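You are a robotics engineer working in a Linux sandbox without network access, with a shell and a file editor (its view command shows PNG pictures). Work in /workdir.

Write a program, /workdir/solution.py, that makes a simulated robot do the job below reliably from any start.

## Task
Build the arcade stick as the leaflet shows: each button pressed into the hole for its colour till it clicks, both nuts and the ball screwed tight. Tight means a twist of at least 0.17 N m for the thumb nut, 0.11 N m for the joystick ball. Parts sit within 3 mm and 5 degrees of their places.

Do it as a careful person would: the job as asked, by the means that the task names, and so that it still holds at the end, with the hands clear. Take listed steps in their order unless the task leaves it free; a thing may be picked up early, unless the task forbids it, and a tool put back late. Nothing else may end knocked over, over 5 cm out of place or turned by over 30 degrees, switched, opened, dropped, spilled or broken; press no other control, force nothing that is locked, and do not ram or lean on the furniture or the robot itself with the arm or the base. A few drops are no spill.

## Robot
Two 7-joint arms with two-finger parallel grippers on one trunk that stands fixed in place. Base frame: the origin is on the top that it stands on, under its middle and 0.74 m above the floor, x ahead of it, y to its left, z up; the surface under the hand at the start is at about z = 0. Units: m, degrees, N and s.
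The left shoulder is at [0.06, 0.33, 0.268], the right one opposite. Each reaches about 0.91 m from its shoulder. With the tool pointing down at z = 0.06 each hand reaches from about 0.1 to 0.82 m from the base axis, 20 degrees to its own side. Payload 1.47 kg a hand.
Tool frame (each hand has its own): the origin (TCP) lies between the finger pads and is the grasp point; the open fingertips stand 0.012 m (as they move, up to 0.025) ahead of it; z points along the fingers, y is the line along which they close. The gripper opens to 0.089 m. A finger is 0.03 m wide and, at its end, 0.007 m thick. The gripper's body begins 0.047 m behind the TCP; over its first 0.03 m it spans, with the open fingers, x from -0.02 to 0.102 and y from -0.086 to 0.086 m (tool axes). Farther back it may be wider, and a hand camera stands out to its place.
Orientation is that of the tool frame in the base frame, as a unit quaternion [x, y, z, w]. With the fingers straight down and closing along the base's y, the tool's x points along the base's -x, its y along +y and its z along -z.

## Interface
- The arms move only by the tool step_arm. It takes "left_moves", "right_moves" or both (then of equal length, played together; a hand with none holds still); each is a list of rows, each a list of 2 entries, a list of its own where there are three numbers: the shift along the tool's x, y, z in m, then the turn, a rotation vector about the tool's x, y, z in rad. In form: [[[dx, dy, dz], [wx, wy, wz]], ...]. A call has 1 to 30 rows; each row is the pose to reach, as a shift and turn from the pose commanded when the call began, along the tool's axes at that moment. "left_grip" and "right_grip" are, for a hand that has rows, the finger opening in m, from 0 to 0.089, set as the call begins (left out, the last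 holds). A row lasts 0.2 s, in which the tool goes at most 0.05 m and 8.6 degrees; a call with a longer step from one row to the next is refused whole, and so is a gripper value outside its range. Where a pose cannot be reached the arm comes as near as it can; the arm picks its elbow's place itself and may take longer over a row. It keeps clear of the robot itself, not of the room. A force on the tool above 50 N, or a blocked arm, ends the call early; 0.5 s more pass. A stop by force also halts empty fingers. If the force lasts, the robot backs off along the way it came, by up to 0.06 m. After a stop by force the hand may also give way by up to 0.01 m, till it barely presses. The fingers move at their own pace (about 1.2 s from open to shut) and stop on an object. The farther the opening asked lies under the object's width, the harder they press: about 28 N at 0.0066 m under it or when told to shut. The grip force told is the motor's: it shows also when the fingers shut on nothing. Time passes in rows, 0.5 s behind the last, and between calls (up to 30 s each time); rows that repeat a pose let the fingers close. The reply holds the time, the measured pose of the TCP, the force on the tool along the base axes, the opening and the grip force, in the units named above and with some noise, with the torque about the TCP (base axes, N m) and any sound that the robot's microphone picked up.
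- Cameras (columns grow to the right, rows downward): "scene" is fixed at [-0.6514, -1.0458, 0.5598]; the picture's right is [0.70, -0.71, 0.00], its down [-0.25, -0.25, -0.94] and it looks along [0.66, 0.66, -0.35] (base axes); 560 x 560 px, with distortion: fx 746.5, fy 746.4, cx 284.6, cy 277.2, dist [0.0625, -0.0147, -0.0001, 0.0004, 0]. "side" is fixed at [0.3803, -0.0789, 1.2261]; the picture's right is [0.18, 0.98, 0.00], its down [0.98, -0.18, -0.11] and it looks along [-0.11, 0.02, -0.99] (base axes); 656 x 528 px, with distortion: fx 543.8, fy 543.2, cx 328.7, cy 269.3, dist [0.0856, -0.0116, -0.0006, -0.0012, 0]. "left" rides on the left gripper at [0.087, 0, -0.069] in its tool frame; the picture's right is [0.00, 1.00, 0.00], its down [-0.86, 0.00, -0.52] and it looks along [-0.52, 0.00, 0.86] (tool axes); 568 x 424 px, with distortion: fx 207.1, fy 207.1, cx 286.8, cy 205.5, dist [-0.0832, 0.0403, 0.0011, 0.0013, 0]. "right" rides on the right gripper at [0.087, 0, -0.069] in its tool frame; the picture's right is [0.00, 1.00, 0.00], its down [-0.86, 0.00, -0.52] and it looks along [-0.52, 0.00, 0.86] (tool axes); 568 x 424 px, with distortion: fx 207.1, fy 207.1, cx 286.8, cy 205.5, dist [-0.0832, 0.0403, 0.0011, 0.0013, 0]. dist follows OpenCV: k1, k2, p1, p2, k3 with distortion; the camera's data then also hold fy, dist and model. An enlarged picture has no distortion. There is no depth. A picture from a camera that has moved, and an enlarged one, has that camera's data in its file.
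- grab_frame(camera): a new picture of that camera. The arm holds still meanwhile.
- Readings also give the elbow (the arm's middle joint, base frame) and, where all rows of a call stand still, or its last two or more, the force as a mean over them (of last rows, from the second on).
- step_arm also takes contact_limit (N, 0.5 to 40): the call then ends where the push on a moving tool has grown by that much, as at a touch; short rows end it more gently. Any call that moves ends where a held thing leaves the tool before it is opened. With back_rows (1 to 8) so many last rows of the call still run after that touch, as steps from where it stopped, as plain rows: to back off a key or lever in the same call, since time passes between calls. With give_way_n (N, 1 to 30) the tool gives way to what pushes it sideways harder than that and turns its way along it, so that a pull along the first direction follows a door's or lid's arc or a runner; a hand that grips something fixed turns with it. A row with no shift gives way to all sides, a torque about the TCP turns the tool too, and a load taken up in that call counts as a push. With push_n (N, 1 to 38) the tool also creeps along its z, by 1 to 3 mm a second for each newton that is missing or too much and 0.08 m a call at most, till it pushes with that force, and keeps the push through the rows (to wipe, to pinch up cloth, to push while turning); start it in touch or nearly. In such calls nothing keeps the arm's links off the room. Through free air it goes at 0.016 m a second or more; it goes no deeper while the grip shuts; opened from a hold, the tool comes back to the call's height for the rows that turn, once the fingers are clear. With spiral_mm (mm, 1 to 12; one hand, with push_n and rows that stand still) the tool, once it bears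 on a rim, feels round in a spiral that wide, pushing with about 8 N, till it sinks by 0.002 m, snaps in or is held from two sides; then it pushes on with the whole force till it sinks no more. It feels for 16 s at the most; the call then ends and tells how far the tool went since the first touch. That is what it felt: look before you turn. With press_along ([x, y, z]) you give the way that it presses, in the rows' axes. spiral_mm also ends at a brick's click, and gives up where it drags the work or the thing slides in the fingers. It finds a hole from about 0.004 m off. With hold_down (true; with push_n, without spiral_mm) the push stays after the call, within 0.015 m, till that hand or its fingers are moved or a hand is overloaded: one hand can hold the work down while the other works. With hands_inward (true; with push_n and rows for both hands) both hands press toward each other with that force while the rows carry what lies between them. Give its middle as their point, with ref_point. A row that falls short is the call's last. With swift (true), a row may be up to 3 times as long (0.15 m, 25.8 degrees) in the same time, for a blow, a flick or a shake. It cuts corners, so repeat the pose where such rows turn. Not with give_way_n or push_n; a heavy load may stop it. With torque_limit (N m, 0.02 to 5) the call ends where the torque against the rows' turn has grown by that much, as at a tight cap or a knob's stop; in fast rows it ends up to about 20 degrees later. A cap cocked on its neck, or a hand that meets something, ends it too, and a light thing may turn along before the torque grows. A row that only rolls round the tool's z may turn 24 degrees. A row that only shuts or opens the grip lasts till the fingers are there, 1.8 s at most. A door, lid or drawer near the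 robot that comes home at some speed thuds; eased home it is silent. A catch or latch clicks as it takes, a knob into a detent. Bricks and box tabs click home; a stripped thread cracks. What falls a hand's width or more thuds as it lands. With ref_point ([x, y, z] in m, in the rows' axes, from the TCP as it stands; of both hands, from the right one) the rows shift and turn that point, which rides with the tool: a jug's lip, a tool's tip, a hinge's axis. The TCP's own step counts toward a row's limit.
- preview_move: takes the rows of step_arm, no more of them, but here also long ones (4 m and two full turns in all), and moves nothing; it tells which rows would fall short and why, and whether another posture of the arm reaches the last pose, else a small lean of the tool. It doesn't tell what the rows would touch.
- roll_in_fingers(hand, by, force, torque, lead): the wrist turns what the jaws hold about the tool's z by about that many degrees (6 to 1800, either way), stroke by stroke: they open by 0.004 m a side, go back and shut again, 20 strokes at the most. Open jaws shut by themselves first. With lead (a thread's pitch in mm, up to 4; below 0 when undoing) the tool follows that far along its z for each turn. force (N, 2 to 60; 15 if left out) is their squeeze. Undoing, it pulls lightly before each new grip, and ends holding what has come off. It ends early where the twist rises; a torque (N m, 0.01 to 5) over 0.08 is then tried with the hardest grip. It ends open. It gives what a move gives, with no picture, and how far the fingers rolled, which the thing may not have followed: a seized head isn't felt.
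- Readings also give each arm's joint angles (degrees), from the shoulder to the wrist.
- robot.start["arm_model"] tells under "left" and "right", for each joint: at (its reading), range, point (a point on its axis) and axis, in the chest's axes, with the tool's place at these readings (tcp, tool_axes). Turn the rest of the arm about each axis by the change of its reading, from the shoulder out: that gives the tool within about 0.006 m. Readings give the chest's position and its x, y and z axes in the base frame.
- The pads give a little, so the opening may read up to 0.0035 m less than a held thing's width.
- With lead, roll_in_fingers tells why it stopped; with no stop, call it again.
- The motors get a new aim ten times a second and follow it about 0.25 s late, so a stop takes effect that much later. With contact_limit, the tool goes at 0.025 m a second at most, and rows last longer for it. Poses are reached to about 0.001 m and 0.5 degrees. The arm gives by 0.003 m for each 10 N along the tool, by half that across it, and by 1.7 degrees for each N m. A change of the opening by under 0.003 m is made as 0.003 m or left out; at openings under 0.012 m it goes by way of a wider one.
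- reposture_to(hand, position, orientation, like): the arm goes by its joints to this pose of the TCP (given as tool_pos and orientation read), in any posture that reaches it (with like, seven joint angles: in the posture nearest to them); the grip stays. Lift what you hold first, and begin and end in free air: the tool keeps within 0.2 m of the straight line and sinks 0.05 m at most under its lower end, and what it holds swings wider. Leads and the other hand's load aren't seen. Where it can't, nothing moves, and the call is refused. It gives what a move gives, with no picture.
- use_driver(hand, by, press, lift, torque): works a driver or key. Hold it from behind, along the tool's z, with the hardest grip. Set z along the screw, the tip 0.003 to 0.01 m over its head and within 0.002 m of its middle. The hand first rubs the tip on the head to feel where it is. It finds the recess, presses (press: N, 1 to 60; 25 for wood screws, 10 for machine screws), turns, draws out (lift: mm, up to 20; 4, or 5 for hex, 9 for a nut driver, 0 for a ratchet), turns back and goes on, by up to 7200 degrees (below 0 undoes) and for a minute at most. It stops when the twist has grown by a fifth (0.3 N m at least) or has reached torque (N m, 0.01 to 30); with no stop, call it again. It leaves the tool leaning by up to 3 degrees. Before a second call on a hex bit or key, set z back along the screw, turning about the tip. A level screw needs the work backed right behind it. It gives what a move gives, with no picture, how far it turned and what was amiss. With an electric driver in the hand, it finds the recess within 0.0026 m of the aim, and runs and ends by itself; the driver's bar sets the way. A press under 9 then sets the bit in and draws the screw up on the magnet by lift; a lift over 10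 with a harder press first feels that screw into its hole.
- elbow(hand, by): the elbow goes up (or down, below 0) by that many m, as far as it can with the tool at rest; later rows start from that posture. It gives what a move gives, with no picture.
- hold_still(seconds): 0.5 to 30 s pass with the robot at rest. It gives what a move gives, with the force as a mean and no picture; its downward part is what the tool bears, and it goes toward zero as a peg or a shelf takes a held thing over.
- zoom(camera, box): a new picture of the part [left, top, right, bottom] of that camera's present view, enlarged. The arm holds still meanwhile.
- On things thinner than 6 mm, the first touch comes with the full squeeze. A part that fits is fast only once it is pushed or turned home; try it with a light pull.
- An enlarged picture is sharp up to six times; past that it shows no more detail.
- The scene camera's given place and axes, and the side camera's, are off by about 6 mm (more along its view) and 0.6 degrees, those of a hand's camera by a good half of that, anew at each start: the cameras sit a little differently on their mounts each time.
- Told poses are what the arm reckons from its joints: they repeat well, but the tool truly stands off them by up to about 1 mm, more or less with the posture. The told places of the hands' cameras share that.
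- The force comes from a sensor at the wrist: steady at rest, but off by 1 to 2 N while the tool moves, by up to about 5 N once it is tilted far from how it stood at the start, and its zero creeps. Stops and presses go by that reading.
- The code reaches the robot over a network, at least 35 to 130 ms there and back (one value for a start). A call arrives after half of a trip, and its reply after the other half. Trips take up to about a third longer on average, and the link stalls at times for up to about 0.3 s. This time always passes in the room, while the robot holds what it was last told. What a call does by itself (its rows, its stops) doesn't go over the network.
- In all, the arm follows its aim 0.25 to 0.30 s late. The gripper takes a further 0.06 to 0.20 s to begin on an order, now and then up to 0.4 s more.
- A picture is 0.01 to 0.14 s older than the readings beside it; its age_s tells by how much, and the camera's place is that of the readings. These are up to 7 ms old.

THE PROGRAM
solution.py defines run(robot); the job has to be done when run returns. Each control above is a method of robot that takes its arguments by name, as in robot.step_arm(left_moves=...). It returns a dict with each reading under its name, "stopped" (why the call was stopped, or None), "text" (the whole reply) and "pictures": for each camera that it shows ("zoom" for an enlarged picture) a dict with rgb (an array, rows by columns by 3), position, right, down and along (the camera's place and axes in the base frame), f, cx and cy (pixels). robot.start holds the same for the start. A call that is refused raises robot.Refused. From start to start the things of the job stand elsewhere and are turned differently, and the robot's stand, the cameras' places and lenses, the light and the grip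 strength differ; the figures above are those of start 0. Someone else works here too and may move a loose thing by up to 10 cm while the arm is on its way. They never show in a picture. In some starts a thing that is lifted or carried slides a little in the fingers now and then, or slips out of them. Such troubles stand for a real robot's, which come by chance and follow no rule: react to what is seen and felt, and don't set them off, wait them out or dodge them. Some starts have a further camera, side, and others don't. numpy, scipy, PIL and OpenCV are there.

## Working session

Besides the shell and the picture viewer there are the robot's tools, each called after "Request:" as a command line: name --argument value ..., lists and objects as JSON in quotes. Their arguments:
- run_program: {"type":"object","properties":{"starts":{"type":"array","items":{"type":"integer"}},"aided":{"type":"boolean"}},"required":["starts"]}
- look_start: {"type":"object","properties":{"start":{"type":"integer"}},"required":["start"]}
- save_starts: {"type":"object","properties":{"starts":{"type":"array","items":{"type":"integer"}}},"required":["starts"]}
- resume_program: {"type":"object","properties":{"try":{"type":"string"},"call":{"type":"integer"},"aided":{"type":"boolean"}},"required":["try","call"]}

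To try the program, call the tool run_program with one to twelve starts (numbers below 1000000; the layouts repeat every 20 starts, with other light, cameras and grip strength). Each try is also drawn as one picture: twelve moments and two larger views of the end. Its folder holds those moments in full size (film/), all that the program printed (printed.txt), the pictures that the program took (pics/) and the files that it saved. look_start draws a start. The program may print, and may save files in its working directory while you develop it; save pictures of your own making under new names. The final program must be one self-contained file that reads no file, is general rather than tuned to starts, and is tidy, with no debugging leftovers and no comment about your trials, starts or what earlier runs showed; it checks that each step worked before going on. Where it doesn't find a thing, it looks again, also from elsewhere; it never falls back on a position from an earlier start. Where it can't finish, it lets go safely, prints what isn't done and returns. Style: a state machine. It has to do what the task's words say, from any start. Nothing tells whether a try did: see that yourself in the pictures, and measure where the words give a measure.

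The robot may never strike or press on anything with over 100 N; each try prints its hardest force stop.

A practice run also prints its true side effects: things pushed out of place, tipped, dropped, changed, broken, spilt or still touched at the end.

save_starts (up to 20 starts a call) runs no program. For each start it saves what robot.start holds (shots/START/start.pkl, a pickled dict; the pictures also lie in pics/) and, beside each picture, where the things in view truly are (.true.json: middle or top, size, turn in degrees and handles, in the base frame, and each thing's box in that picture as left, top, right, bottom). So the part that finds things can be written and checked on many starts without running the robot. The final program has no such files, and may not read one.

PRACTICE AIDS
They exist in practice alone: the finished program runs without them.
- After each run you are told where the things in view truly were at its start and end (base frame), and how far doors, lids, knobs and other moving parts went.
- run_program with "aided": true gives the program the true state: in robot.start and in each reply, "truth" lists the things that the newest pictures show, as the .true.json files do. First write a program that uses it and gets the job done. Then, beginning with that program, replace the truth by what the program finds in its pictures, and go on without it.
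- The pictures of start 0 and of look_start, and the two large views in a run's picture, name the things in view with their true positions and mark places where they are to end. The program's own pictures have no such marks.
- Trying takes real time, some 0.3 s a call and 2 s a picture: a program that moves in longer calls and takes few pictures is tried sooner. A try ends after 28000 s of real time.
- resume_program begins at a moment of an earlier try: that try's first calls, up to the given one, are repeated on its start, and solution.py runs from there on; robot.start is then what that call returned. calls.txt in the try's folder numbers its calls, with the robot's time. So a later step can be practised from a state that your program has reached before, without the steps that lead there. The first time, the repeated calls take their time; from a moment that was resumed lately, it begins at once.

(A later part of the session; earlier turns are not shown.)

```bash
cd /workdir && cat src/s8_job.py
```

```text
# ---------------------------------------------------------------- the job

class State(Enum):
    PREPARE = auto()
    CALIBRATE = auto()
    SURVEY = auto()
    MAKE_ROOM = auto()
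    CHOOSE = auto()
    SEARCH = auto()
    FIND_BORE = auto()
    APPROACH = auto()
    LOCATE = auto()
    PICK = auto()
    CARRY = auto()
    SET_DOWN = auto()
    ALIGN = auto()
    INSERT = auto()
    LOWER = auto()
    PRESS = auto()
    THREAD = auto()
    TIGHTEN = auto()
    COME_BACK = auto()
    CHECK = auto()
    RECOVER = auto()
    STOP = auto()
    DONE = auto()


# Heights of a part's foot over its seat in mm: for each look on its way in, and once it has entered.
WAY_IN = {BOARD: ([16], 1.8), JOYSTICK: ([14], 2.5), PANEL: ([48, 19], 2.5), THUMB_NUT: ([15], 6.5),
          SHAFT_SLEEVE: ([47], 2.5), DUST_WASHER: ([42, 28], 2.5), BALL: ([13], 4.8),
          **{kind: ([26], 16) for kind in (START, *BUTTONS.values())}}
# Flat parts with little play: how high over the seat they meet an edge, and the shifts that are tried there (mm, degrees).
CLOSE_FITS = {PANEL: (14, [(0, 0, 0), (0, 0.8, 0), (0, -0.8, 0), (0.8, 0, 0), (-0.8, 0, 0), (0, 0, 0.3), (0, 0, -0.3)]),
              DUST_WASHER: (24, [(0, 0, 0)] + [(*radius * about_z(angle)[:2, 0], 0)
                                               for radius, step in ((0.8, 60), (1.5, 30), (2.2, 20)) for angle in range(0, 360, step)])}
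STUD_BERTH = 0.152  # from an arm's base; nearer to it the hand has little room to turn
PATIENCE = 14


class Job:
    """The state machine. Each state is a method that returns the next state; any Trouble leads to RECOVER."""

    def __init__(self, robot):
        self.arms = [Arm(robot, name) for name in ("left", "right")]
        self.scene = Scene([arm.base for arm in self.arms])
        self.planner = Planner(self.arms, self.scene)
        self.pilot = Pilot(self.planner)
        self.scout = Scout(self.pilot)
        self.state, self.interrupted = State.PREPARE, None
        self.troubles = 0
        self.steps = []
        self.part = self.move = None
        self.grip = None  # the tool's pose in the frame of the held part
        self.goal = None  # where that part is to go; in the case's frame if it is a seat
        self.tries = self.detours = 0  # in this grip: at the seat, and to another place
        self.last_seen = None  # where the part of this step was last
        self.panel_rest = None  # where the panel lay
        self.has_fallen = False  # the part of this step
        self.ball_turn = np.eye(3)  # how the ball is taken to lie when its bore doesn't show

    def run(self):
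        while self.state is not State.DONE:
            try:
                self.state = getattr(self, self.state.name.lower())()
            except Trouble as trouble:
                print(f"{self.state.name}: {trouble}")
                if self.state not in (State.RECOVER, State.COME_BACK):
                    self.interrupted = self.state
                self.state = State.RECOVER

    @property
    def arm(self):
        return self.move.arm

    @property
    def kind(self):
        return self.part.kind

    @property
    def step(self):
        return self.steps[len(self.scene.seated)]

    @property
    def held(self):
        """The pose of the part in the hand."""
        return self.arm.tool @ self.grip.inverse()

    @property
    def holds(self):
        """Whether the fingers are shut on the part, and not on something else."""
        return self.arm.holds and abs(self.arm.width - self.move.grasp.width) < 4 * MM

    @property
    def target(self):
        return self.scene.case @ self.goal if self.move.seats else self.goal

    @property
    def height(self):
        """Of the held part over its target."""
        return self.held.p[2] - self.target.p[2]

    # ------------------------------------------------------------ getting to know the table

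    def prepare(self):
        for arm in self.arms:
            azimuth, radius, _ = arm.bearing(arm.aim)
            arm.move(Pose(arm.polar(azimuth, min(radius, 0.38), LOOKOUT_Z).p, arm.aim.R))
        for arm, side in zip(self.arms, (1, -1)):
            for azimuth in (-65, -35, -80, -10):
                if self.pilot.visit(arm, arm.polar(side * azimuth, 0.36, LOOKOUT_Z, 0, 22)):
                    self.scene.case = find_case(arm.look())
                    if self.scene.case is not None:
                        return State.CALIBRATE
        raise Trouble("the case is not in sight")

    def calibrate(self):
        """Each camera's offset and colour cast, from views all round the case."""
        for arm in self.arms:
            azimuth, radius, _ = arm.bearing(self.scene.case)
            radius = np.clip(radius, 0.27, 0.56)
            while gap(arm.polar(azimuth, radius, 0).p, self.planner.other(arm).base) < 0.28:
                radius -= 0.02
            views = []
            for turn, z in ((0, 0.24), (120, 0.24), (60, 0.15), (-60, 0.15), (-120, 0.24), (90, 0.2), (-90, 0.2)):
                lookout = arm.polar(azimuth, radius, z, turn)
                if len(views) < 5 + self.troubles and self.pilot.visit(arm, lookout, at_once=bool(views)):
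                    views.append(arm.look())
            arm.mount, self.scene.case = measure_mount(views, self.scene.case)
            arm.gains = table_gains(views, self.scene.case)
        self.scene.erase(self.scene.case, [CASE])
        return State.SURVEY

    def survey(self):
        for arm in self.arms[::-1]:
            for lookout in self.scout.lookouts(arm):
                if self.pilot.visit(arm, lookout):
                    self.scout.look(arm)
        if self.scout.hues is None and not self.scout.search(lambda: self.scout.hues, self.scene.case.p):
            print("The leaflet's colour plan can't be read.")
            return State.STOP
        self.steps = leaflet_steps(self.scout.hues)
        return State.MAKE_ROOM

    def make_room(self):
        """Slides the case out by its far wall if a stud stands too near an arm's base for the hand to turn there."""
        scene = self.scene
        studs = [scene.case @ step.pose for step in self.steps if step.kind is THUMB_NUT]
        radius, arm = min(((gap(stud.p, arm.base), arm) for stud in studs for arm in self.arms), key=lambda entry: entry[0])
        if radius > STUD_BERTH - 8 * MM:
            return State.CHOOSE
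        wall = min((pinch(tool_at([0, 77 * MM, 32 * MM], yaw), 6 * MM) for yaw in (0, 180)),
                   key=lambda grasp: abs(arm.bearing(scene.case @ grasp.tool)[2]))
        self.pilot.travel(arm, scene.case @ wall.tool, 90 * MM, opening=wall.opening)
        self.measure_case([arm.look()])
        arm.move((scene.case @ wall.tool).raised(30 * MM))
        if arm.feel(scene.case @ wall.tool, 6):
            arm.grip(0)
            moved = scene.case @ flat(0, min(STUD_BERTH - radius, 30 * MM), 0) @ wall.tool
            arm.glide([arm.aim.raised(5 * MM), moved.raised(5 * MM), moved], contact_limit=35)
            scene.case = flat(*(arm.tool @ wall.tool.inverse()).p[:2], scene.case.p[2], scene.case.yaw)
            arm.grip(wall.opening)
        arm.move(arm.aim.raised(90 * MM), speed=0.1)
        self.measure_case([arm.look()])
        return State.CHOOSE

    def search(self):
        """Looks for the part of this step: round where it was last, and everywhere if no other of its kind is at hand."""
        kind, scout = self.step.kind, self.scout
        scout.lost, scout.dismissed = kind, []
        if self.last_seen is not None:
            scout.search_round(Part(kind, self.scene.case @ self.step.pose), self.last_seen)
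        if not self.candidates() and not scout.search(self.candidates, self.scene.case.p if self.last_seen is None else self.last_seen):
            print(f"No {kind.name} is to be found.")
            return State.STOP
        return State.FIND_BORE if kind is BALL else State.CHOOSE

    def find_bore(self):
        ball = self.candidates()[0]
        if not self.scout.find_bore(ball):
            ball.pose = Pose(ball.pose(BALL_CENTRE) - self.ball_turn @ BALL_CENTRE, self.ball_turn)
        return State.CHOOSE

    # ------------------------------------------------------------ fetching a part

    def choose(self):
        if len(self.scene.seated) == len(self.steps):
            return State.STOP
        parts, seat = self.candidates(), self.scene.case @ self.step.pose
        if not parts:
            return State.SEARCH
        if self.step.kind in LAID_IN and self.sits(parts[0].pose, self.step.kind, seat):
            self.scene.loose.remove(parts[0])
            return self.next_step()
        parts = [part for part in parts if self.scene.over_case(part.pose.p)] or parts
        hides_its_seat = self.step.kind is PANEL and self.scene.over_case(parts[0].pose.p)
        plans = [(self.planner.plan(part, self.panel_rest if hides_its_seat else seat, not hides_its_seat), part) for part in parts]
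        plans = [(move, part) for move, part in plans if move is not None]
        if not plans:
            self.scene.loose = [part for part in self.scene.loose if part not in parts]
            self.last_seen, self.planner.failed = parts[0].pose.p, []
            raise Trouble(f"no grip brings the {self.step.kind.name} to its seat")
        self.move, self.part = min(plans, key=lambda plan: plan[0].cost)
        self.part.pose, self.last_seen = self.move.start, self.move.start.p
        self.goal = self.scene.case.inverse() @ self.move.goal if self.move.seats else self.move.goal
        return State.APPROACH

    def approach(self):
        arm, grasp = self.arm, self.move.grasp
        if self.kind is PANEL and self.move.seats:
            self.panel_rest = self.part.pose
            self.sight_studs()
        height = (60 if self.kind is PANEL else 90) * MM
        self.pilot.travel(arm, self.part.pose @ grasp.tool, height, grasp.stance, opening=grasp.opening)
        return State.LOCATE

    def locate(self):
        """Looks round, and measures the part from two heights."""
        kind, part = self.kind, self.part
        enough = FALLEN_SUPPORT if kind is JOYSTICK and part.pose.tilt > 20 else 0.5
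        self.scout.look(self.arm)
        blockers = self.scene.assembly()
        views = [self.close_up(part.pose, 20 * MM)]
        guesses = either_way(part.pose) if kind in (BOARD, PANEL) else [part.pose]
        fit = best_fit(kind.model, guesses, views, lying_freedom(kind, part.pose), 6 * MM, blockers)
        if fit.support > enough and difference(fit.pose, part.pose)[1] > 90:
            part.pose = fit.pose
            return State.CHOOSE
        if fit.support > enough:
            self.arm.move((fit.pose @ self.move.grasp.tool).raised((25 if kind is PANEL else 35) * MM), contact_limit=8)
            views.append(self.close_up(fit.pose, 12 * MM))
            fit = fit_model(kind.model, fit.pose, views, lying_freedom(kind, part.pose), 2.5 * MM, blockers)
        self.scene.loose = [other for other in self.scene.loose if other is not part]
        if fit.support <= enough:
            raise Trouble(f"the {kind.name} is not where it was")
        part.pose = fit.pose
        return State.PICK

    def pick(self):
        arm, grasp = self.arm, self.move.grasp
        tool, load = self.part.pose @ grasp.tool, arm.reading("ft_force")[2]
        if not arm.feel(tool, 6) and difference(arm.tool, tool)[0] > 2 * MM:
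            raise Trouble(f"the fingers met something on their way to the {self.kind.name}")
        arm.grip(grasp.shut)
        if not arm.holds or abs(arm.width - grasp.width) > 6 * MM:
            raise Trouble(f"the fingers did not close on the {self.kind.name} as meant")
        self.tries, self.detours, grasp.width = 0, 0, arm.width
        if self.kind is BALL:
            self.ball_turn = self.target.R
        if on_thread(self.part, self.target) and self.is_fast():
            self.grip = grasp.tool
            return State.TIGHTEN
        if not arm.feel(arm.aim.raised((7 if self.kind in SMALL_KINDS else 12) * MM), 12) or arm.reading("ft_force")[2] < load - 7:
            raise Trouble(f"the {self.kind.name} does not come up freely")
        self.grip = grasp.tool
        self.measure_grip([self.close_up(self.held, 12 * MM)])
        return State.CARRY

    def carry(self):
        height = WAY_IN[self.kind][0][0] if self.move.seats else 14
        self.pilot.travel(self.arm, self.target @ self.grip, height * MM, self.move.grasp.stance, (self.part, self.grip))
        return State.ALIGN if self.move.seats else State.SET_DOWN

    def set_down(self):
        self.arm.feel((self.target @ self.grip).raised(-8 * MM), 4)
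        self.expect_hold()
        self.last_seen = self.held(self.kind.middle)
        self.let_go()
        return State.SEARCH

    # ------------------------------------------------------------ putting it in

    def align(self):
        """Measures the seat and the part in the hand, and centres the one over the other."""
        for height in WAY_IN[self.kind][0]:
            self.arm.move((self.target @ self.grip).raised(height * MM), speed=0.05)
            self.expect_hold()
            if self.kind is PANEL:
                self.measure_grip(self.stud_views(self.held))
            else:
                views = [self.arm.look(), self.arm.zoom(np.vstack([self.held(self.kind.skin), self.target.p]), 20 * MM)]
                self.measure_grip(views[1:])
                self.measure_case(views)
            if gap(self.held.p, self.target.p) > 6 * MM:
                return State.CARRY
            self.arm.move((self.target @ self.grip).raised((height - 2) * MM), speed=0.03)
        return State.LOWER if self.kind in CLOSE_FITS else State.INSERT

    def lower(self):
        """A push on an edge would tip a flat part in the fingers, so the way in is sought by light touches."""
        arm, firm = self.arm, self.arm.width
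        edge, shifts = CLOSE_FITS[self.kind]
        for x, y, yaw in shifts:
            if self.sinks(self.target @ flat(x * MM, y * MM, 0, yaw) @ self.grip, edge):
                arm.feel(arm.aim.raised(-edge * MM), 4)
                return State.CHECK
            if not self.holds or arm.width < firm - 2 * MM:
                break
        return State.CHECK if self.kind is PANEL else State.INSERT

    def insert(self):
        arm, entered = self.arm, WAY_IN[self.kind][1] * MM
        self.tries += 1
        arm.clicks = 0
        arm.feel((self.target @ self.grip).raised(-4 * MM), 5)
        self.expect_hold()
        may_slide_off = self.kind is BALL and self.has_fallen
        if self.height > entered and not may_slide_off:
            arm.push([arm.aim] * 3, 8, spiral_mm=2.5)
            self.expect_hold()
        if self.height > entered or gap(self.held.p, self.target.p) > 8 * MM:
            raise Trouble(f"the {self.kind.name} does not go into its seat")
        return State.CHECK if self.kind in LAID_IN else State.THREAD if self.kind in TIGHT else State.PRESS

    def press(self):
        for force in (14, 22, 30, 38, 38):
            if not self.arm.clicks:
                self.arm.push([self.arm.aim] * 8, force, give_way_n=3)
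        if not self.arm.clicks and not self.is_fast():
            raise Trouble(f"the {self.kind.name} does not click")
        return State.CHECK

    def thread(self):
        """Turns the part under a light push, stroke by stroke, till its thread has caught."""
        arm, turned = self.arm, 0
        while turned < 640:
            if not arm.holds:
                self.turn_back(look=True)
                arm.grip(0)
                self.expect_hold()
            axis, stroke = Pose([self.grip.inverse().p[0], 0, 0]), self.stroke()
            arm.push([arm.aim @ axis @ flat(0, 0, 0, turn) @ axis.inverse() for turn in range(8, stroke + 1, 8)], 4)
            turned += stroke
            if self.is_fast():
                return State.TIGHTEN
            arm.feel(arm.aim.raised(-12 * MM), 3)
            arm.grip(self.move.grasp.width + 10 * MM)
        arm.grip(0)
        raise Trouble(f"the thread of the {self.kind.name} does not catch")

    def tighten(self):
        strokes = []
        while sum(strokes) < 4000:
            self.turn_back(look=len(strokes) % 3 == 0)
            strokes.append(self.stroke())
            if self.arm.roll(strokes[-1], TIGHT[self.kind]):
                return State.CHECK
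        raise Trouble(f"the {self.kind.name} does not get tight")

    def come_back(self):
        """Leaves a part on its thread and returns to it in a fresh posture."""
        arm, grasp = self.arm, self.move.grasp
        part = flat(*self.target.p[:2], np.clip(self.held.p[2] - self.target.p[2], 0, 5 * MM) + self.target.p[2], self.target.yaw)
        arm.grip(grasp.width + 10 * MM)
        self.pilot.travel(arm, part @ grasp.tool, 35 * MM, grasp.stance, opening=grasp.opening)
        self.centre_on(part)
        return self.interrupted

    def check(self):
        """Lets go and sees whether the part sits in its seat; where it doesn't show well, from other sides too."""
        arm, kind = self.arm, self.kind
        self.let_go()
        self.last_seen = self.target.p
        for lookout in [None] + self.scout.lookouts_over(self.target.p, arm):
            if lookout is None or self.pilot.visit(arm, lookout):
                if lookout is not None and kind is not PANEL:
                    self.measure_case([arm.look()])
                view = self.close_up(self.target, 20 * MM)
                fit = fit_model(kind.model, self.target, [view], lying_freedom(kind, self.target), 4 * MM, self.scene.assembly())
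                if fit.support > 0.3 and self.sits(fit.pose, kind, self.target):
                    return self.next_step()
        raise Trouble(f"the {kind.name} does not sit in its seat")

    # ------------------------------------------------------------ when something goes wrong, and the end

    def recover(self):
        self.troubles += 1
        if self.troubles > PATIENCE:
            return State.STOP
        if self.interrupted in (State.PREPARE, State.CALIBRATE):
            return State.PREPARE
        if not self.steps:
            return State.SURVEY
        if self.interrupted in (State.MAKE_ROOM, State.CHOOSE, State.SEARCH, State.FIND_BORE):
            return State.CHOOSE
        arm = self.arm
        if self.grip is None:
            if self.interrupted in (State.APPROACH, State.LOCATE, State.PICK):
                self.planner.failed.append((arm, self.part.pose @ self.move.grasp.tool))
        elif self.interrupted is State.TIGHTEN or self.interrupted is State.THREAD and not arm.holds:
            return State.COME_BACK
        elif self.holds and self.back_off():
            return self.retreat()
        else:
            self.last_seen, self.grip, self.has_fallen = self.held(self.kind.middle), None, True
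        if arm.width < self.move.grasp.opening - 5 * MM:
            arm.grip(max(arm.width + 4 * MM, release_opening(self.kind, self.move.grasp)))
        arm.glide([arm.aim.raised(np.clip(0.14 - arm.aim.p[2], 0.005, 0.06))], speed=0.1)
        return State.SEARCH if self.scene.lacks(self.kind) else State.CHOOSE

    def back_off(self):
        """Lifts the held part clear of its seat; tells whether it came up."""
        over_seat = self.move.seats and gap(self.held.p, self.target.p) < 20 * MM
        rise = WAY_IN[self.kind][0][0] * MM - self.height if over_seat else 0.0
        return self.arm.feel(self.arm.aim.raised(max(rise, 6 * MM)), 8) and self.holds

    def retreat(self):
        """With the part still in the hand: tries its seat again, or puts it down for a new grip."""
        arm = self.arm
        at_seat = self.interrupted in (State.INSERT, State.PRESS, State.THREAD)
        if at_seat and self.tries < 3:
            return State.ALIGN
        self.detours += 1
        if self.detours > 2:
            self.goal = self.held.raised(-self.held.p[2])
            return State.SET_DOWN
        if at_seat and self.kind is BALL:
            self.ball_turn = tipped(0, 180)  # so it gets turned over, and its bore comes into sight
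        self.planner.failed.append((arm, self.target @ self.grip))
        rest = self.panel_rest if self.kind is PANEL else self.planner.rest_near(self.part, arm, self.move.grasp)
        self.move, self.goal = replace(self.move, seats=False), rest
        return State.CARRY

    def stop(self):
        for arm in self.arms:
            try:
                if arm.holds:
                    arm.feel(arm.aim.raised(-arm.aim.p[2]), 4)
                    arm.grip(arm.width + 10 * MM)
                self.pilot.park(arm)
            except Trouble as trouble:
                print(f"STOP: {trouble}")
        missing = [step.kind.name for step in self.steps[len(self.scene.seated):]] if self.steps else ["every part"]
        print("Not done: " + ", ".join(missing) if missing else "The arcade stick is built.")
        return State.DONE

    # ------------------------------------------------------------ what several states do

    def candidates(self):
        return [part for part in self.scene.loose if part.kind is self.step.kind]

    @staticmethod
    def sits(pose, kind, seat):
        """Whether a part at that pose is in its seat."""
        distance, angle = min((difference(pose, same) for same in kind.same_poses(seat)), key=lambda apart: apart[1])
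        return distance < 3.5 * MM and (pose.tilt if kind in SMALL_KINDS else angle) < 4

    def next_step(self):
        self.scene.seated.append(self.step)
        self.troubles, self.has_fallen, self.last_seen = 0, False, None
        self.planner.failed, self.scout.lost = [], None
        return State.CHOOSE

    def close_up(self, pose, margin):
        return self.arm.look() if self.kind is PANEL else self.arm.zoom(pose(self.kind.skin), margin)

    def expect_hold(self):
        if not self.holds:
            raise Trouble(f"the {self.kind.name} has left the fingers")

    def measure_grip(self, views):
        """Where the part sits in the fingers; a round one counts as tilted only if that fits clearly better."""
        self.expect_hold()
        guess, kind, blockers = self.held, self.kind, self.scene.assembly()
        if kind in SMALL_KINDS:
            guess = self.arm.tool @ Pose(self.grip.p, self.move.grasp.tool.R).inverse()
            fit = fit_model(kind.model, guess, views, freedom((4, 0.7, 3), (0, 0, 0)), 5 * MM, blockers)
            if kind is not BALL:
                tilted = fit_model(kind.model, self.held, views, freedom((4, 0.7, 3), (0, 8, 0)), 5 * MM, blockers)
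                if difference(tilted.pose, guess)[1] > 3 and tilted.count > 1.15 * fit.count:
                    fit = tilted
        else:
            fit = fit_model(kind.model, guess, views, freedom((4, 4, 4), (3, 3, 3)), 5 * MM, blockers)
        if fit.support >= 0.4:
            self.grip = fit.pose.inverse() @ self.arm.tool
        elif self.move.seats:
            raise Trouble(f"the {kind.name} doesn't sit in the fingers as it should")

    def measure_case(self, views):
        """By its rim and floor while it is open, later by the panel; if it has been moved, all round its place."""
        scene = self.scene
        model, level = (panel_model, PANEL_Z * MM) if scene.covered else (case_model, 0.0)
        blockers = [body for body in scene.assembly()[1:] if body[1] is not PANEL.hull]
        blockers += [(self.held, self.kind.hull)] if self.grip is not None else []
        guess = flat(*scene.case.p[:2], level, scene.case.yaw)
        fit = fit_model(model, guess, views, freedom((3, 3, 2), (0, 0, 1)), 4 * MM, blockers)
        if fit.support < 0.35:
            shifts = itertools.product(np.arange(-0.1, 0.11, 0.02), repeat=2)
            guesses = [guess @ flat(*shift) for shift in shifts]
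            fit = best_fit(model, guesses, views[:1], freedom((10, 10, 1), (0, 0, 5)), 12 * MM, blockers)
        if fit.support < 0.35:
            raise Trouble("the case is not where it was")
        scene.case = fit.pose.raised(-level)

    def sight_studs(self):
        """The panel will hide its seat: so that is measured first, from where the hand will hold the panel over it."""
        arm, grasp, scene = self.arm, self.move.grasp, self.scene
        self.pilot.travel(arm, self.target @ grasp.tool, 60 * MM, grasp.stance, opening=grasp.opening)
        self.measure_case([arm.look()])
        arm.move((self.target @ grasp.tool).raised(WAY_IN[PANEL][0][-1] * MM), contact_limit=8)
        fit = fit_model(case_model, scene.case, self.stud_views(self.target), freedom((3, 3, 3), (1, 1, 1)), 2.5 * MM, scene.assembly()[1:])
        if fit.support > 0.5:
            self.goal = scene.case.inverse() @ fit.pose @ self.step.pose

    def sinks(self, seated, edge):
        """Lowers the tool toward seated a millimetre at a time; tells whether it passes that height without a touch."""
        arm, start = self.arm, seated.raised((edge + 3) * MM)
        arm.move(arm.aim.raised(start.p[2] - arm.aim.p[2]), start, speed=0.02)
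        width, load = arm.width, arm.reading("ft_force")[2]
        return all(arm.play([seated.raised(height * MM)] * 3) and abs(arm.width - width) < 0.4 * MM
                   and arm.reading("ft_force")[2] < load + 1.5 for height in range(edge + 1, edge - 5, -1))

    def stud_views(self, panel):
        return [self.arm.look()] + [self.arm.zoom(panel(HOLES[at].skin()), 35 * MM) for at in STUDS_AT]

    def is_fast(self):
        """Whether the held part stays in its seat under a light pull."""
        came_off = any(self.arm.feel(self.arm.aim.raised(5 * MM), 4) for _ in range(2))
        self.expect_hold()
        return not came_off

    def turn_back(self, look):
        """Opens the fingers and takes them back for a new stroke."""
        arm = self.arm
        if arm.holds:
            arm.grip(self.move.grasp.width + 10 * MM)
        arm.spin(arm.room_to_spin(wrap(self.target.yaw - tool_yaw(arm.aim) - 135) + 135))
        if abs(arm.reading("joint angles")[2]) > 35 and self.move.grasp.stance == USUAL:
            arm.raise_elbow()
        if look:
            self.centre_on(flat(*self.held.p, tool_yaw(arm.aim)))

    def stroke(self):
        """How far the hand can screw on from where it stands."""
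        degrees = round(-self.arm.room_to_spin(-THREAD_STROKE))
        if degrees < 24:
            raise Trouble(f"the hand has no room to turn the {self.kind.name}")
        return degrees

    def centre_on(self, guess):
        """Sets the open fingers round the part that stands on its thread."""
        fit = fit_model(self.kind.model, guess, [self.close_up(guess, 12 * MM)], freedom((2, 2, 2), (0, 0, 0)), 4 * MM)
        if fit.support < 0.5:
            self.grip = None
            raise Trouble(f"the {self.kind.name} is not on its thread")
        self.grip = self.move.grasp.tool
        self.arm.feel(fit.pose @ self.grip, 6)

    def let_go(self):
        self.arm.grip(max(self.arm.width, release_opening(self.kind, self.move.grasp)))
        self.grip = None
        self.arm.glide([self.arm.aim.raised((45 if self.kind in SMALL_KINDS else 80) * MM)], speed=0.1)


def run(robot):
    Job(robot).run()
```

```bash
cd /workdir && cat src/s6_plan.py src/s5_scene.py
```

```text
# ---------------------------------------------------------------- which arm takes a part how, and by which way

PANEL_HOLE_PAIRS = [((-15, 5), (61, -20)), ((-15, 5), (23, -20)), ((-15, 5), (-15, -35)), ((-15, -35), (23, 20))]
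LEANS = (0, -15, -30, 25, 60)  # from the camera nearly on the table to the gripper's back nearly on it
BY_THE_SHAFT = (9, 57)  # girth and waist, for a joystick that has fallen
RELAY_COST = 3.0
THREAD_STROKE = 160
COLUMN_BERTH = 80 * MM  # the robot keeps its hand this far from the axis of the arm's base


@dataclass
class Grasp:
    """The tool's pose in the part's frame; the fingers' opening round the part, on it, and as ordered for the grip."""
    tool: Pose
    opening: float
    width: float
    cost: float = 0.0
    can_seat: bool = True
    stance: Stance = USUAL  # it can't be changed with the part in the hand
    shut: float = 0.0


@dataclass
class Move:
    arm: Arm
    grasp: Grasp
    start: Pose
    goal: Pose
    cost: float
    seats: bool = True


def pinch(frame, width, cost=0.0, can_seat=True):
    """The grasp that has the middle between the fingertips at frame."""
    return Grasp(frame @ Pose([0, 0, -fingertips(width)]), width + 20 * MM, width, cost, can_seat)


def panel_grasps(pose):
    """The leaning fingers dip a corner each into two holes."""
    depth = min(10.5 * MM, pose.p[2] + 2 * MM)
    for pair in PANEL_HOLE_PAIRS:
        for a, b in (np.array(pair) * MM, np.array(pair[::-1]) * MM):
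            span = gap(a, b)
            tool = tool_at([*(a + b) / 2, -depth], heading(b - a) + 90, 45) @ Pose([15 * MM, 0, -fingertips(span - 30 * MM)])
            for swing in (0, 30, -30, 60, -60):
                cost = 0.05 / span + abs(swing) / 60
                yield Grasp(tool, span - 9 * MM, span - 27 * MM, cost, True, elbow_up(swing), span - 37 * MM)


def leaning_grasps(part, yaw, girth, waist):
    """The fingers take the part at its waist with their lower corner, which stays off what the part rests on."""
    kind = part.kind
    tilt = part.pose.tilt if kind is not BOARD and part.pose.tilt > 2 else 0
    support = part.pose(UP * CARD.z1)[2] if kind is BOARD else part.skin[:, 2].min()
    depth = part.pose(UP * waist * MM)[2] - support - 1.5 * MM
    from_tip = np.clip(0.45 * depth, 3.5 * MM, 7 * MM)
    for lean, side in itertools.product(LEANS, (1, -1) if 0 < tilt < 178 else (1,)):
        sine, cosine = abs(np.sin(np.radians(lean))), np.cos(np.radians(lean))
        from_edge = min(15 * MM, (depth - from_tip * cosine) / max(sine, 1e-6))
        if from_edge > 3 * MM and (lean or tilt):
            frame = tool_at(UP * waist * MM, yaw, lean - side * tilt) @ Pose([np.sign(lean) * (15 * MM - from_edge), 0, from_tip])
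            yield pinch(frame, girth * MM, 0.5 + abs(lean) / 100, False)


def grasps(part):
    kind = part.kind
    if kind is PANEL:
        yield from panel_grasps(part.pose)
        return
    for yaw in (0, 180) if kind is BOARD else (0,):
        yield pinch(tool_at(UP * kind.tips * MM, yaw), kind.width * MM)
        yield from leaning_grasps(part, yaw, kind.girth, kind.waist)
    if kind is JOYSTICK and part.pose.tilt > 2:
        yield from leaning_grasps(part, 0, *BY_THE_SHAFT)
    for yaw in (90, 270) if kind is BOARD else ():
        yield pinch(tool_at(UP * kind.tips * MM, yaw), 2 * BLOCK.half[0], 0.5)
    if kind in SMALL_KINDS and 60 < part.pose.tilt < 120:
        length = kind.skin[:, 2].max()
        for side in (1, -1):
            by_its_ends = Pose([5 * MM, 0, length / 2], np.array([[0, side, 0], [0, 0, side], [1, 0, 0]]).T)
            yield pinch(by_its_ends, length, 1.0, False)


def release_opening(kind, grasp):
    """Just wide enough to let go."""
    return grasp.opening - 3 * MM if kind is PANEL else grasp.width + (12 if kind in (BOARD, JOYSTICK) else 7) * MM


def on_thread(part, seat):
    return part.kind in TIGHT and gap(part.pose.p, seat.p) < 5 * MM and part.pose.tilt < 10


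def ramp(value, scale):
    return np.maximum(0.0, value / scale) ** 2


class Planner:
    """Chooses the arm, the grasp and the place to bring a part to."""

    def __init__(self, arms, scene):
        self.arms, self.scene = arms, scene
        self.failed = []

    def other(self, arm):
        return next(other for other in self.arms if other is not arm)

    def distance_cost(self, arm, point):
        radius, apart = gap(point, arm.base), gap(point, self.other(arm).base)
        return ramp(0.22 - radius, 0.05) + ramp(0.125 - radius, 0.004) + ramp(radius - 0.55, 0.06) + ramp(0.26 - apart, 0.035)

    def strain(self, arm, tool, stance, screws):
        """How awkward a pose is for an arm; one that screws needs room to turn to the right."""
        cost, turn = self.distance_cost(arm, tool([0, 0, -0.2])), arm.bearing(tool)[2]
        over = stance == TURNED_OVER
        q = None if cost > 12 or over and (tool.tilt < 165 or not -140 < turn < 25) else arm.chain.posture(tool, stance)
        if q is None:
            return np.inf
        if screws:
            cost += ((turn - (15 if over else THREAD_STROKE / 2)) / 20) ** 2
        tried = [difference(tool, pose) for who, pose in self.failed if who is arm]
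        return (cost + (1.5 if over else ramp(abs(q[4]) - 70, 60)) + (q[6] / 150) ** 4
                + sum(10.0 for distance, angle in tried if distance < 25 * MM and angle < 20))

    def best_pose(self, arm, grasp, poses, bodies, slack=0.5 * MM, screws=False):
        """The cost and the best of these poses of a part. The fingers may reach a few times slack below the table."""
        tools = [pose @ grasp.tool for pose in poses]
        skin = gripper_skin(grasp.opening)
        points = np.array([tool(skin) for tool in tools])
        costs = ramp(-points[..., 2].min(axis=1), slack)
        costs[costs > 6] = np.inf
        known, unknown = self.scene.clearance(points[costs < np.inf], bodies)
        costs[costs < np.inf] += 4 * np.exp(-known / (3 * MM)) + 4 * np.exp(-unknown / (12 * MM))
        costs += ramp(np.array([abs(tool.R[2, 1]) for tool in tools]) - 0.2, 0.15)
        costs += ramp(COLUMN_BERTH - gap(points, arm.base).min(axis=1), 5 * MM)
        best = (np.inf, poses[0])
        for k in np.argsort(costs):
            if costs[k] < best[0]:
                best = min(best, (costs[k] + self.strain(arm, tools[k], grasp.stance, screws), poses[k]), key=lambda entry: entry[0])
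        return best

    def moves(self, arm, part, goals, seats):
        """The ways of bringing a part to one of the goals in one grip."""
        kind, bodies = part.kind, self.scene.bodies(but=part)
        choices = [grasp for grasp in grasps(part) if grasp.can_seat or not seats]
        if kind is not PANEL and min(gap(part.pose.p, arm.base), gap(goals[0].p, arm.base)) < 0.23:
            choices += [replace(grasp, stance=TURNED_OVER) for grasp in choices]
        for grasp in choices:
            first, start = self.best_pose(arm, grasp, kind.same_poses(part.pose), bodies)
            if first < np.inf:
                slim = replace(grasp, opening=release_opening(kind, grasp))
                second, end = self.best_pose(arm, slim, goals, bodies, 5 * MM, seats and kind in TIGHT)
                if second < np.inf and (kind is not PANEL or self.same_posture(arm, grasp, start, end)):
                    yield Move(arm, grasp, start, end, first + second + grasp.cost, seats)

    @staticmethod
    def same_posture(arm, grasp, start, end):
        """Whether the wrist needn't turn over between the two."""
        a, b = (arm.chain.posture(pose @ grasp.tool, grasp.stance) for pose in (start, end))
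        return abs(a[2] - b[2]) < 20 and abs(a[4] - b[4]) < 130 and abs(a[6] - b[6]) < 170

    def rest_for(self, part, arm, then):
        """A free place where arm can put the part down and then can take it up; a toppled part needs more room."""
        places, room = self.scene.free_places(part.kind.radius + 20 * MM, part)
        toppled = part.pose.tilt > 45
        costs = (self.distance_cost(arm, places) + self.distance_cost(then, places) + gap(places, part.pose.p)
                 + gap(places, self.scene.case.p) + ramp(0.05 + 0.04 * toppled - room, 0.03)
                 + toppled * ramp(0.36 - gap(places, arm.base), 0.05))
        return flat(*places[np.argmin(costs)], self.scene.case.yaw) if len(places) else None

    def rest_near(self, part, arm, grasp):
        """A free place and turn for putting down a part that is in the hand."""
        rest = self.rest_for(part, arm, arm)
        cost, pose = (np.inf, None) if rest is None else self.best_pose(
            arm, grasp, part.kind.same_poses(rest), self.scene.bodies(), 5 * MM)
        return pose if cost < np.inf else part.pose

    def relays(self, part, seat):
        """Moves that put the part down again: within better reach, upright, or on its side on the way to that."""
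        kind = part.kind
        then = min(self.arms, key=lambda arm: self.distance_cost(arm, seat.p))
        for arm in self.arms:
            rest = self.rest_for(part, arm, then)
            if rest is None:
                continue
            moved = Part(kind, rest)
            onward = min((move.cost for move in self.moves(then, moved, kind.same_poses(seat), True)), default=np.inf)
            choices = [(RELAY_COST, kind.same_poses(rest))]
            if part.pose.tilt > 45:
                across = heading(rest.p - arm.base) + np.array([90, -90])
                choices.append((5 * RELAY_COST, [kind.resting(rest.p, yaw, 90) @ flat(0, 0, 0, spin)
                                                 for yaw in across for spin in (0, 180)]))
            for extra, goals in choices:
                for move in self.moves(arm, part, goals, False):
                    yield replace(move, cost=move.cost + extra + onward)

    def plan(self, part, goal, seats=True):
        """The best next move for a part on its way to a goal."""
        options = [move for arm in self.arms for move in self.moves(arm, part, part.kind.same_poses(goal), seats)]
        awkward = min((move.cost for move in options), default=np.inf) > RELAY_COST
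        if awkward and part.kind is not PANEL and not on_thread(part, goal):
            options += self.relays(part, goal)
        return min((move for move in options if move.cost < np.inf), key=lambda move: move.cost, default=None)


class Router:
    """Finds ways for the hand. They are made of knots: azimuth and radius round the arm's base, and share of the turn."""

    def __init__(self, planner):
        self.planner, self.scene, self.grid = planner, planner.scene, planner.scene.grid

    def routes(self, arm, end, load=None):
        """Lists of poses from the arm's aim to end, the best first. load is a held part and the tool's pose in its frame.

        A held part stays low and off holes and other parts, so that it comes to no harm if it falls. A large one
        has more room under it, as it can sag a long way in the fingers."""
        part, grip = load or (None, None)
        skin, tops = gripper_skin(arm.width), self.scene.tops(but=part)
        ways = [self.ring_way(arm, end, 0.0, 1.0), self.ring_way(arm, end, 0.26, 0.40)]
        if part is None:
            tops = np.maximum(tops, max((other.skin[:, 2].max() for other in self.scene.loose), default=0.0)) + 7 * MM
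        else:
            skin = np.concatenate([skin, grip.inverse()(part.kind.skin)])
            ways += [self.safe_way(arm, end, part.kind.radius, tops)] * (part.kind is not PANEL)
        margin = (5 if part is None or part.kind in SMALL_KINDS else 14) * MM
        tops = cv2.dilate(np.where(tops > 0.3, 0.07, tops), disc(3)) + margin
        paths = [self.lifted(self.sweep(arm, arm.aim, end, knots), skin, tops, part is None) + [end] for knots in ways]
        peaks = [max(pose.p[2] for pose in path) for path in paths]
        return paths[2:] + (paths[:2] if peaks[0] < peaks[1] + 30 * MM else paths[1::-1])

    @staticmethod
    def ring_way(arm, end, inner, outer):
        """In or out to a ring between these radii, round it, and on to end."""
        (azimuth0, radius0, _), (azimuth1, radius1, _) = arm.bearing(arm.aim), arm.bearing(end)
        ring0, ring1 = np.clip([radius0, radius1], inner, outer)
        return np.array([[azimuth0, radius0, 0], [azimuth0, ring0, 0], [azimuth1, ring1, 1], [azimuth1, radius1, 1]])

    def safe_way(self, arm, end, radius, tops):
        """The way along which a part of that radius would fall least far."""
        cover = disc((max(radius, 22 * MM) + 20 * MM) / self.grid.step)
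        needed = np.maximum(cv2.dilate(tops, cover), cv2.dilate(tops, disc(0.13 / self.grid.step)) - 0.08)
        fall = needed - cv2.erode(tops, cover)
        cost = 1 + fall / (6 * MM) + 5 * np.minimum(self.planner.distance_cost(arm, self.grid.xy), 100)
        places = uniform_filter1d(self.grid.cheapest_way(cost, arm.aim.p, end.p), 5, axis=0, mode="nearest")
        places = np.vstack([arm.aim.p[:2], places[4:-3:4], end.p[:2]]) - arm.base[:2]
        return np.column_stack([heading(places.T), gap(places, [0, 0]), np.linspace(0, 1, len(places))])

    def sweep(self, arm, start, end, knots):
        """Poses at short steps along the knots.

        A tool that changes its lean points down on the way; one that keeps leaning far turns the short way."""
        leans = [Pose(R=about_z(-tool_yaw(pose)) @ pose.R) for pose in (start, end)]
        if difference(*leans)[1] > 20:
            first, last = (tool_at(pose.p, tool_yaw(pose)) for pose in (start, end))
            return ([between(start, first, k / 6) for k in range(6)] + self.sweep(arm, first, last, knots)
                    + [between(last, end, k / 6) for k in range(1, 7)])
        (azimuth0, _, turn0), (azimuth1, _, turn1) = arm.bearing(start), arm.bearing(end)
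        if start.R[2, 2] > -0.8:
            turn1 = turn0 + azimuth0 - azimuth1 + wrap(tool_yaw(end) - tool_yaw(start))
        turning = abs(turn1 - turn0) + difference(*leans)[1]
        poses = [start]
        for a, b in zip(knots, knots[1:]):
            swing, stretch, share = np.abs(b - a)
            count = int(np.ceil(max(np.hypot(np.radians(swing) * max(a[1], b[1]), stretch) / 0.024, (swing + share * turning) / 8)))
            for azimuth, radius, share in np.linspace(a, b, count + 1)[1:]:
                place = arm.polar(azimuth, radius, start.p[2] + (end.p[2] - start.p[2]) * share).p
                poses.append(Pose(place, about_z(azimuth + 180 + turn0 + (turn1 - turn0) * share) @ between(*leans, share).R))
        return poses

    def lifted(self, poses, skin, tops, no_lower):
        """The poses, each at the height at which these points of the hand clear the tops."""
        points = np.array([pose(skin) for pose in poses])
        heights = np.array([pose.p[2] for pose in poses])
        needed = maximum_filter1d(heights + (self.grid.read(tops, points) - points[..., 2]).max(axis=1), 3)
        needed = np.maximum(needed, heights) if no_lower else needed
        return [pose.raised(height - pose.p[2]) for pose, height in zip(poses, needed)]


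# ---------------------------------------------------------------- what stands where

LEVELS = np.array([0, 10, 20, 30, 40, 50, 65, 80, 100, 125, 150, 200]) * MM
STAND_Z = 30 * MM  # the wooden stands of the parts are lower than this
ARM_BASE = [cylinder(0, 0, 130, 0, 15), cylinder(0, 0, 100, 0, 350), box(-75, 0, 70, 70, 0, 70)]
POLE = [cylinder(0, 0, 110, 0, 15), box(-30, 0, 130, 60, 0, 70), cylinder(0, 0, 40, 0, 900)]
CASE_HULL = ([box(0, 0, 280, 160, 0, FLOOR_Z)] + POSTS + [cylinder(*at, 6, RIM_Z, STUD_Z) for at in STUDS_AT]
             + [box(137 * side, 0, 6, 160, 0, RIM_Z) for side in (1, -1)]
             + [box(0, 77 * side, 280, 6, 0, RIM_Z) for side in (1, -1)]
             + [POCKET] + [cylinder(x, 28, 5, FLOOR_Z, 20.5) for x in (-22, 102)])


class Scene:
    """The case, the loose and the seated parts, and bounds on the height of everything else."""

    def __init__(self, bases):
        self.grid = Grid((-0.25, -1.1), (0.95, 1.1), 4 * MM)
        self.heights = np.full(self.grid.xy.shape[:2], LEVELS[-1])  # of what isn't wood
        self.votes = np.zeros(self.heights.shape)  # above 0 where the wood is the table's, not a stand's
        self.room = None
        self.robot = [(Pose(base), ARM_BASE) for base in bases] + [(Pose(), POLE)]
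        for body in self.robot:
            self.erase(*body)
        self.case = None
        self.loose = []
        self.seated = []

    @property
    def covered(self):
        return any(part.kind is PANEL for part in self.seated)

    def lacks(self, kind):
        return sum(part.kind is kind for part in self.loose + self.seated) < KIT[kind]

    def over_case(self, point):
        return CASE.covers(self.case.inverse()(point))

    def is_seated(self, part):
        """Whether what was taken for that part is a button or a nut in its seat."""
        middle = self.case.inverse()(part.pose(part.kind.middle))
        return any(gap(other.pose.p, middle) < 10 * MM for other in self.seated if other.kind not in LAID_IN)

    def carve(self, view):
        """Nothing is higher than a ray that reaches the wood. The stands' wood is redder than the table's."""
        pixels = np.stack(np.meshgrid(*(np.arange(0, size, 4) + 1.5 for size in view.size)), axis=-1)
        clear = cv2.resize(np.uint8(view.sees(view.on_plane(pixels, 0))), view.size, interpolation=cv2.INTER_NEAREST)
        wood = cv2.erode(np.uint8(wood_mask(view.rgb)) & cv2.erode(clear, disc(4)), disc(1))
        vote = wood * np.clip((chroma(cv2.GaussianBlur(view.rgb, (0, 0), 1.5))[..., 1] - 0.007) / 0.005, -1, 1)
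        for z in LEVELS[::-1]:
            pixels = np.float32(view.project(self.grid.points(z)))
            free = cv2.remap(wood, pixels, None, cv2.INTER_NEAREST) > 0
            self.heights[free] = np.minimum(self.heights[free], z)
        self.votes += cv2.remap(vote, pixels, None, cv2.INTER_NEAREST)
        self.room = None

    def erase(self, pose, solids):
        """A known body takes the place of the heights round it."""
        points = pose(np.concatenate([solid.skin() for solid in solids]))
        self.grid.paint(self.heights, points, 0, 20 * MM)
        if points[:, 2].min() < 4 * MM and solids is not BOARD.hull:
            self.grid.paint(self.votes, points, 10, 14 * MM)
        self.room = None

    def add(self, part):
        middle = part.pose(part.kind.middle)
        self.loose = [other for other in self.loose if other.kind.radius > 2 * part.kind.radius
                      or gap(other.pose(other.kind.middle), middle) > 15 * MM] + [part]
        self.erase(*part.body)

    def assembly(self):
        """The bodies of the case and of the parts in their seats."""
        if self.case is None:
            return []
        return [(self.case, CASE_HULL)] + [(self.case @ part.pose, part.kind.hull) for part in self.seated]

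    def bodies(self, but=None):
        closed = [(self.case, [CASE])] if self.covered else []
        return self.robot + self.assembly() + closed + [part.body for part in self.loose if part is not but]

    def clearance(self, points, bodies):
        """How far each set of points, along the last but one axis, is from the bodies and from unknown things."""
        if self.room is None:
            self.room = np.dstack([cv2.distanceTransform(np.uint8(self.heights < z), cv2.DIST_L2, 3)
                                   for z in LEVELS[1:]]) * self.grid.step
        unknown = np.maximum(self.grid.read(self.room, points), points[..., 2:] - LEVELS[1:]).min(axis=-1)
        known = np.full(unknown.shape, 0.1)
        for pose, solids in bodies:
            near = gap(points, pose.p) < 0.22
            local = pose.inverse()(points[near])
            for solid in solids:
                known[near] = np.minimum(known[near], solid.distance(local))
        return known.min(axis=-1), unknown.min(axis=-1)

    def tops(self, but=None):
        """The height of what stands on each cell; an empty hole in the panel counts as a deep pit."""
        tops = np.zeros(self.heights.shape)
        skins = [pose(solid.skin()) for pose, solids in self.bodies(but) for solid in solids]
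        for points in sorted(skins, key=lambda points: points[:, 2].max()):
            self.grid.paint(tops, points, points[:, 2].max())
        unknown = np.maximum(self.heights, STAND_Z * (self.votes <= 0))
        tops = np.maximum(tops, cv2.morphologyEx(unknown, cv2.MORPH_OPEN, np.ones((3, 3))))
        for at in [START_AT] + BUTTONS_AT if self.covered else []:
            if self.grid.read(tops, self.case(np.array([*at, 0]) * MM)) < (PANEL_Z + 4) * MM:
                self.grid.paint(tops, self.case(HOLES[at].skin()), -0.05)
        return tops

    def free_places(self, radius, but):
        """Places on the bare table with that much room round them, and how much more they have."""
        room = cv2.distanceTransform(np.uint8(self.tops(but) == 0), cv2.DIST_L2, 3)[::5, ::5] * self.grid.step - radius
        return self.grid.points()[::5, ::5][room > 0], room[room > 0]
```

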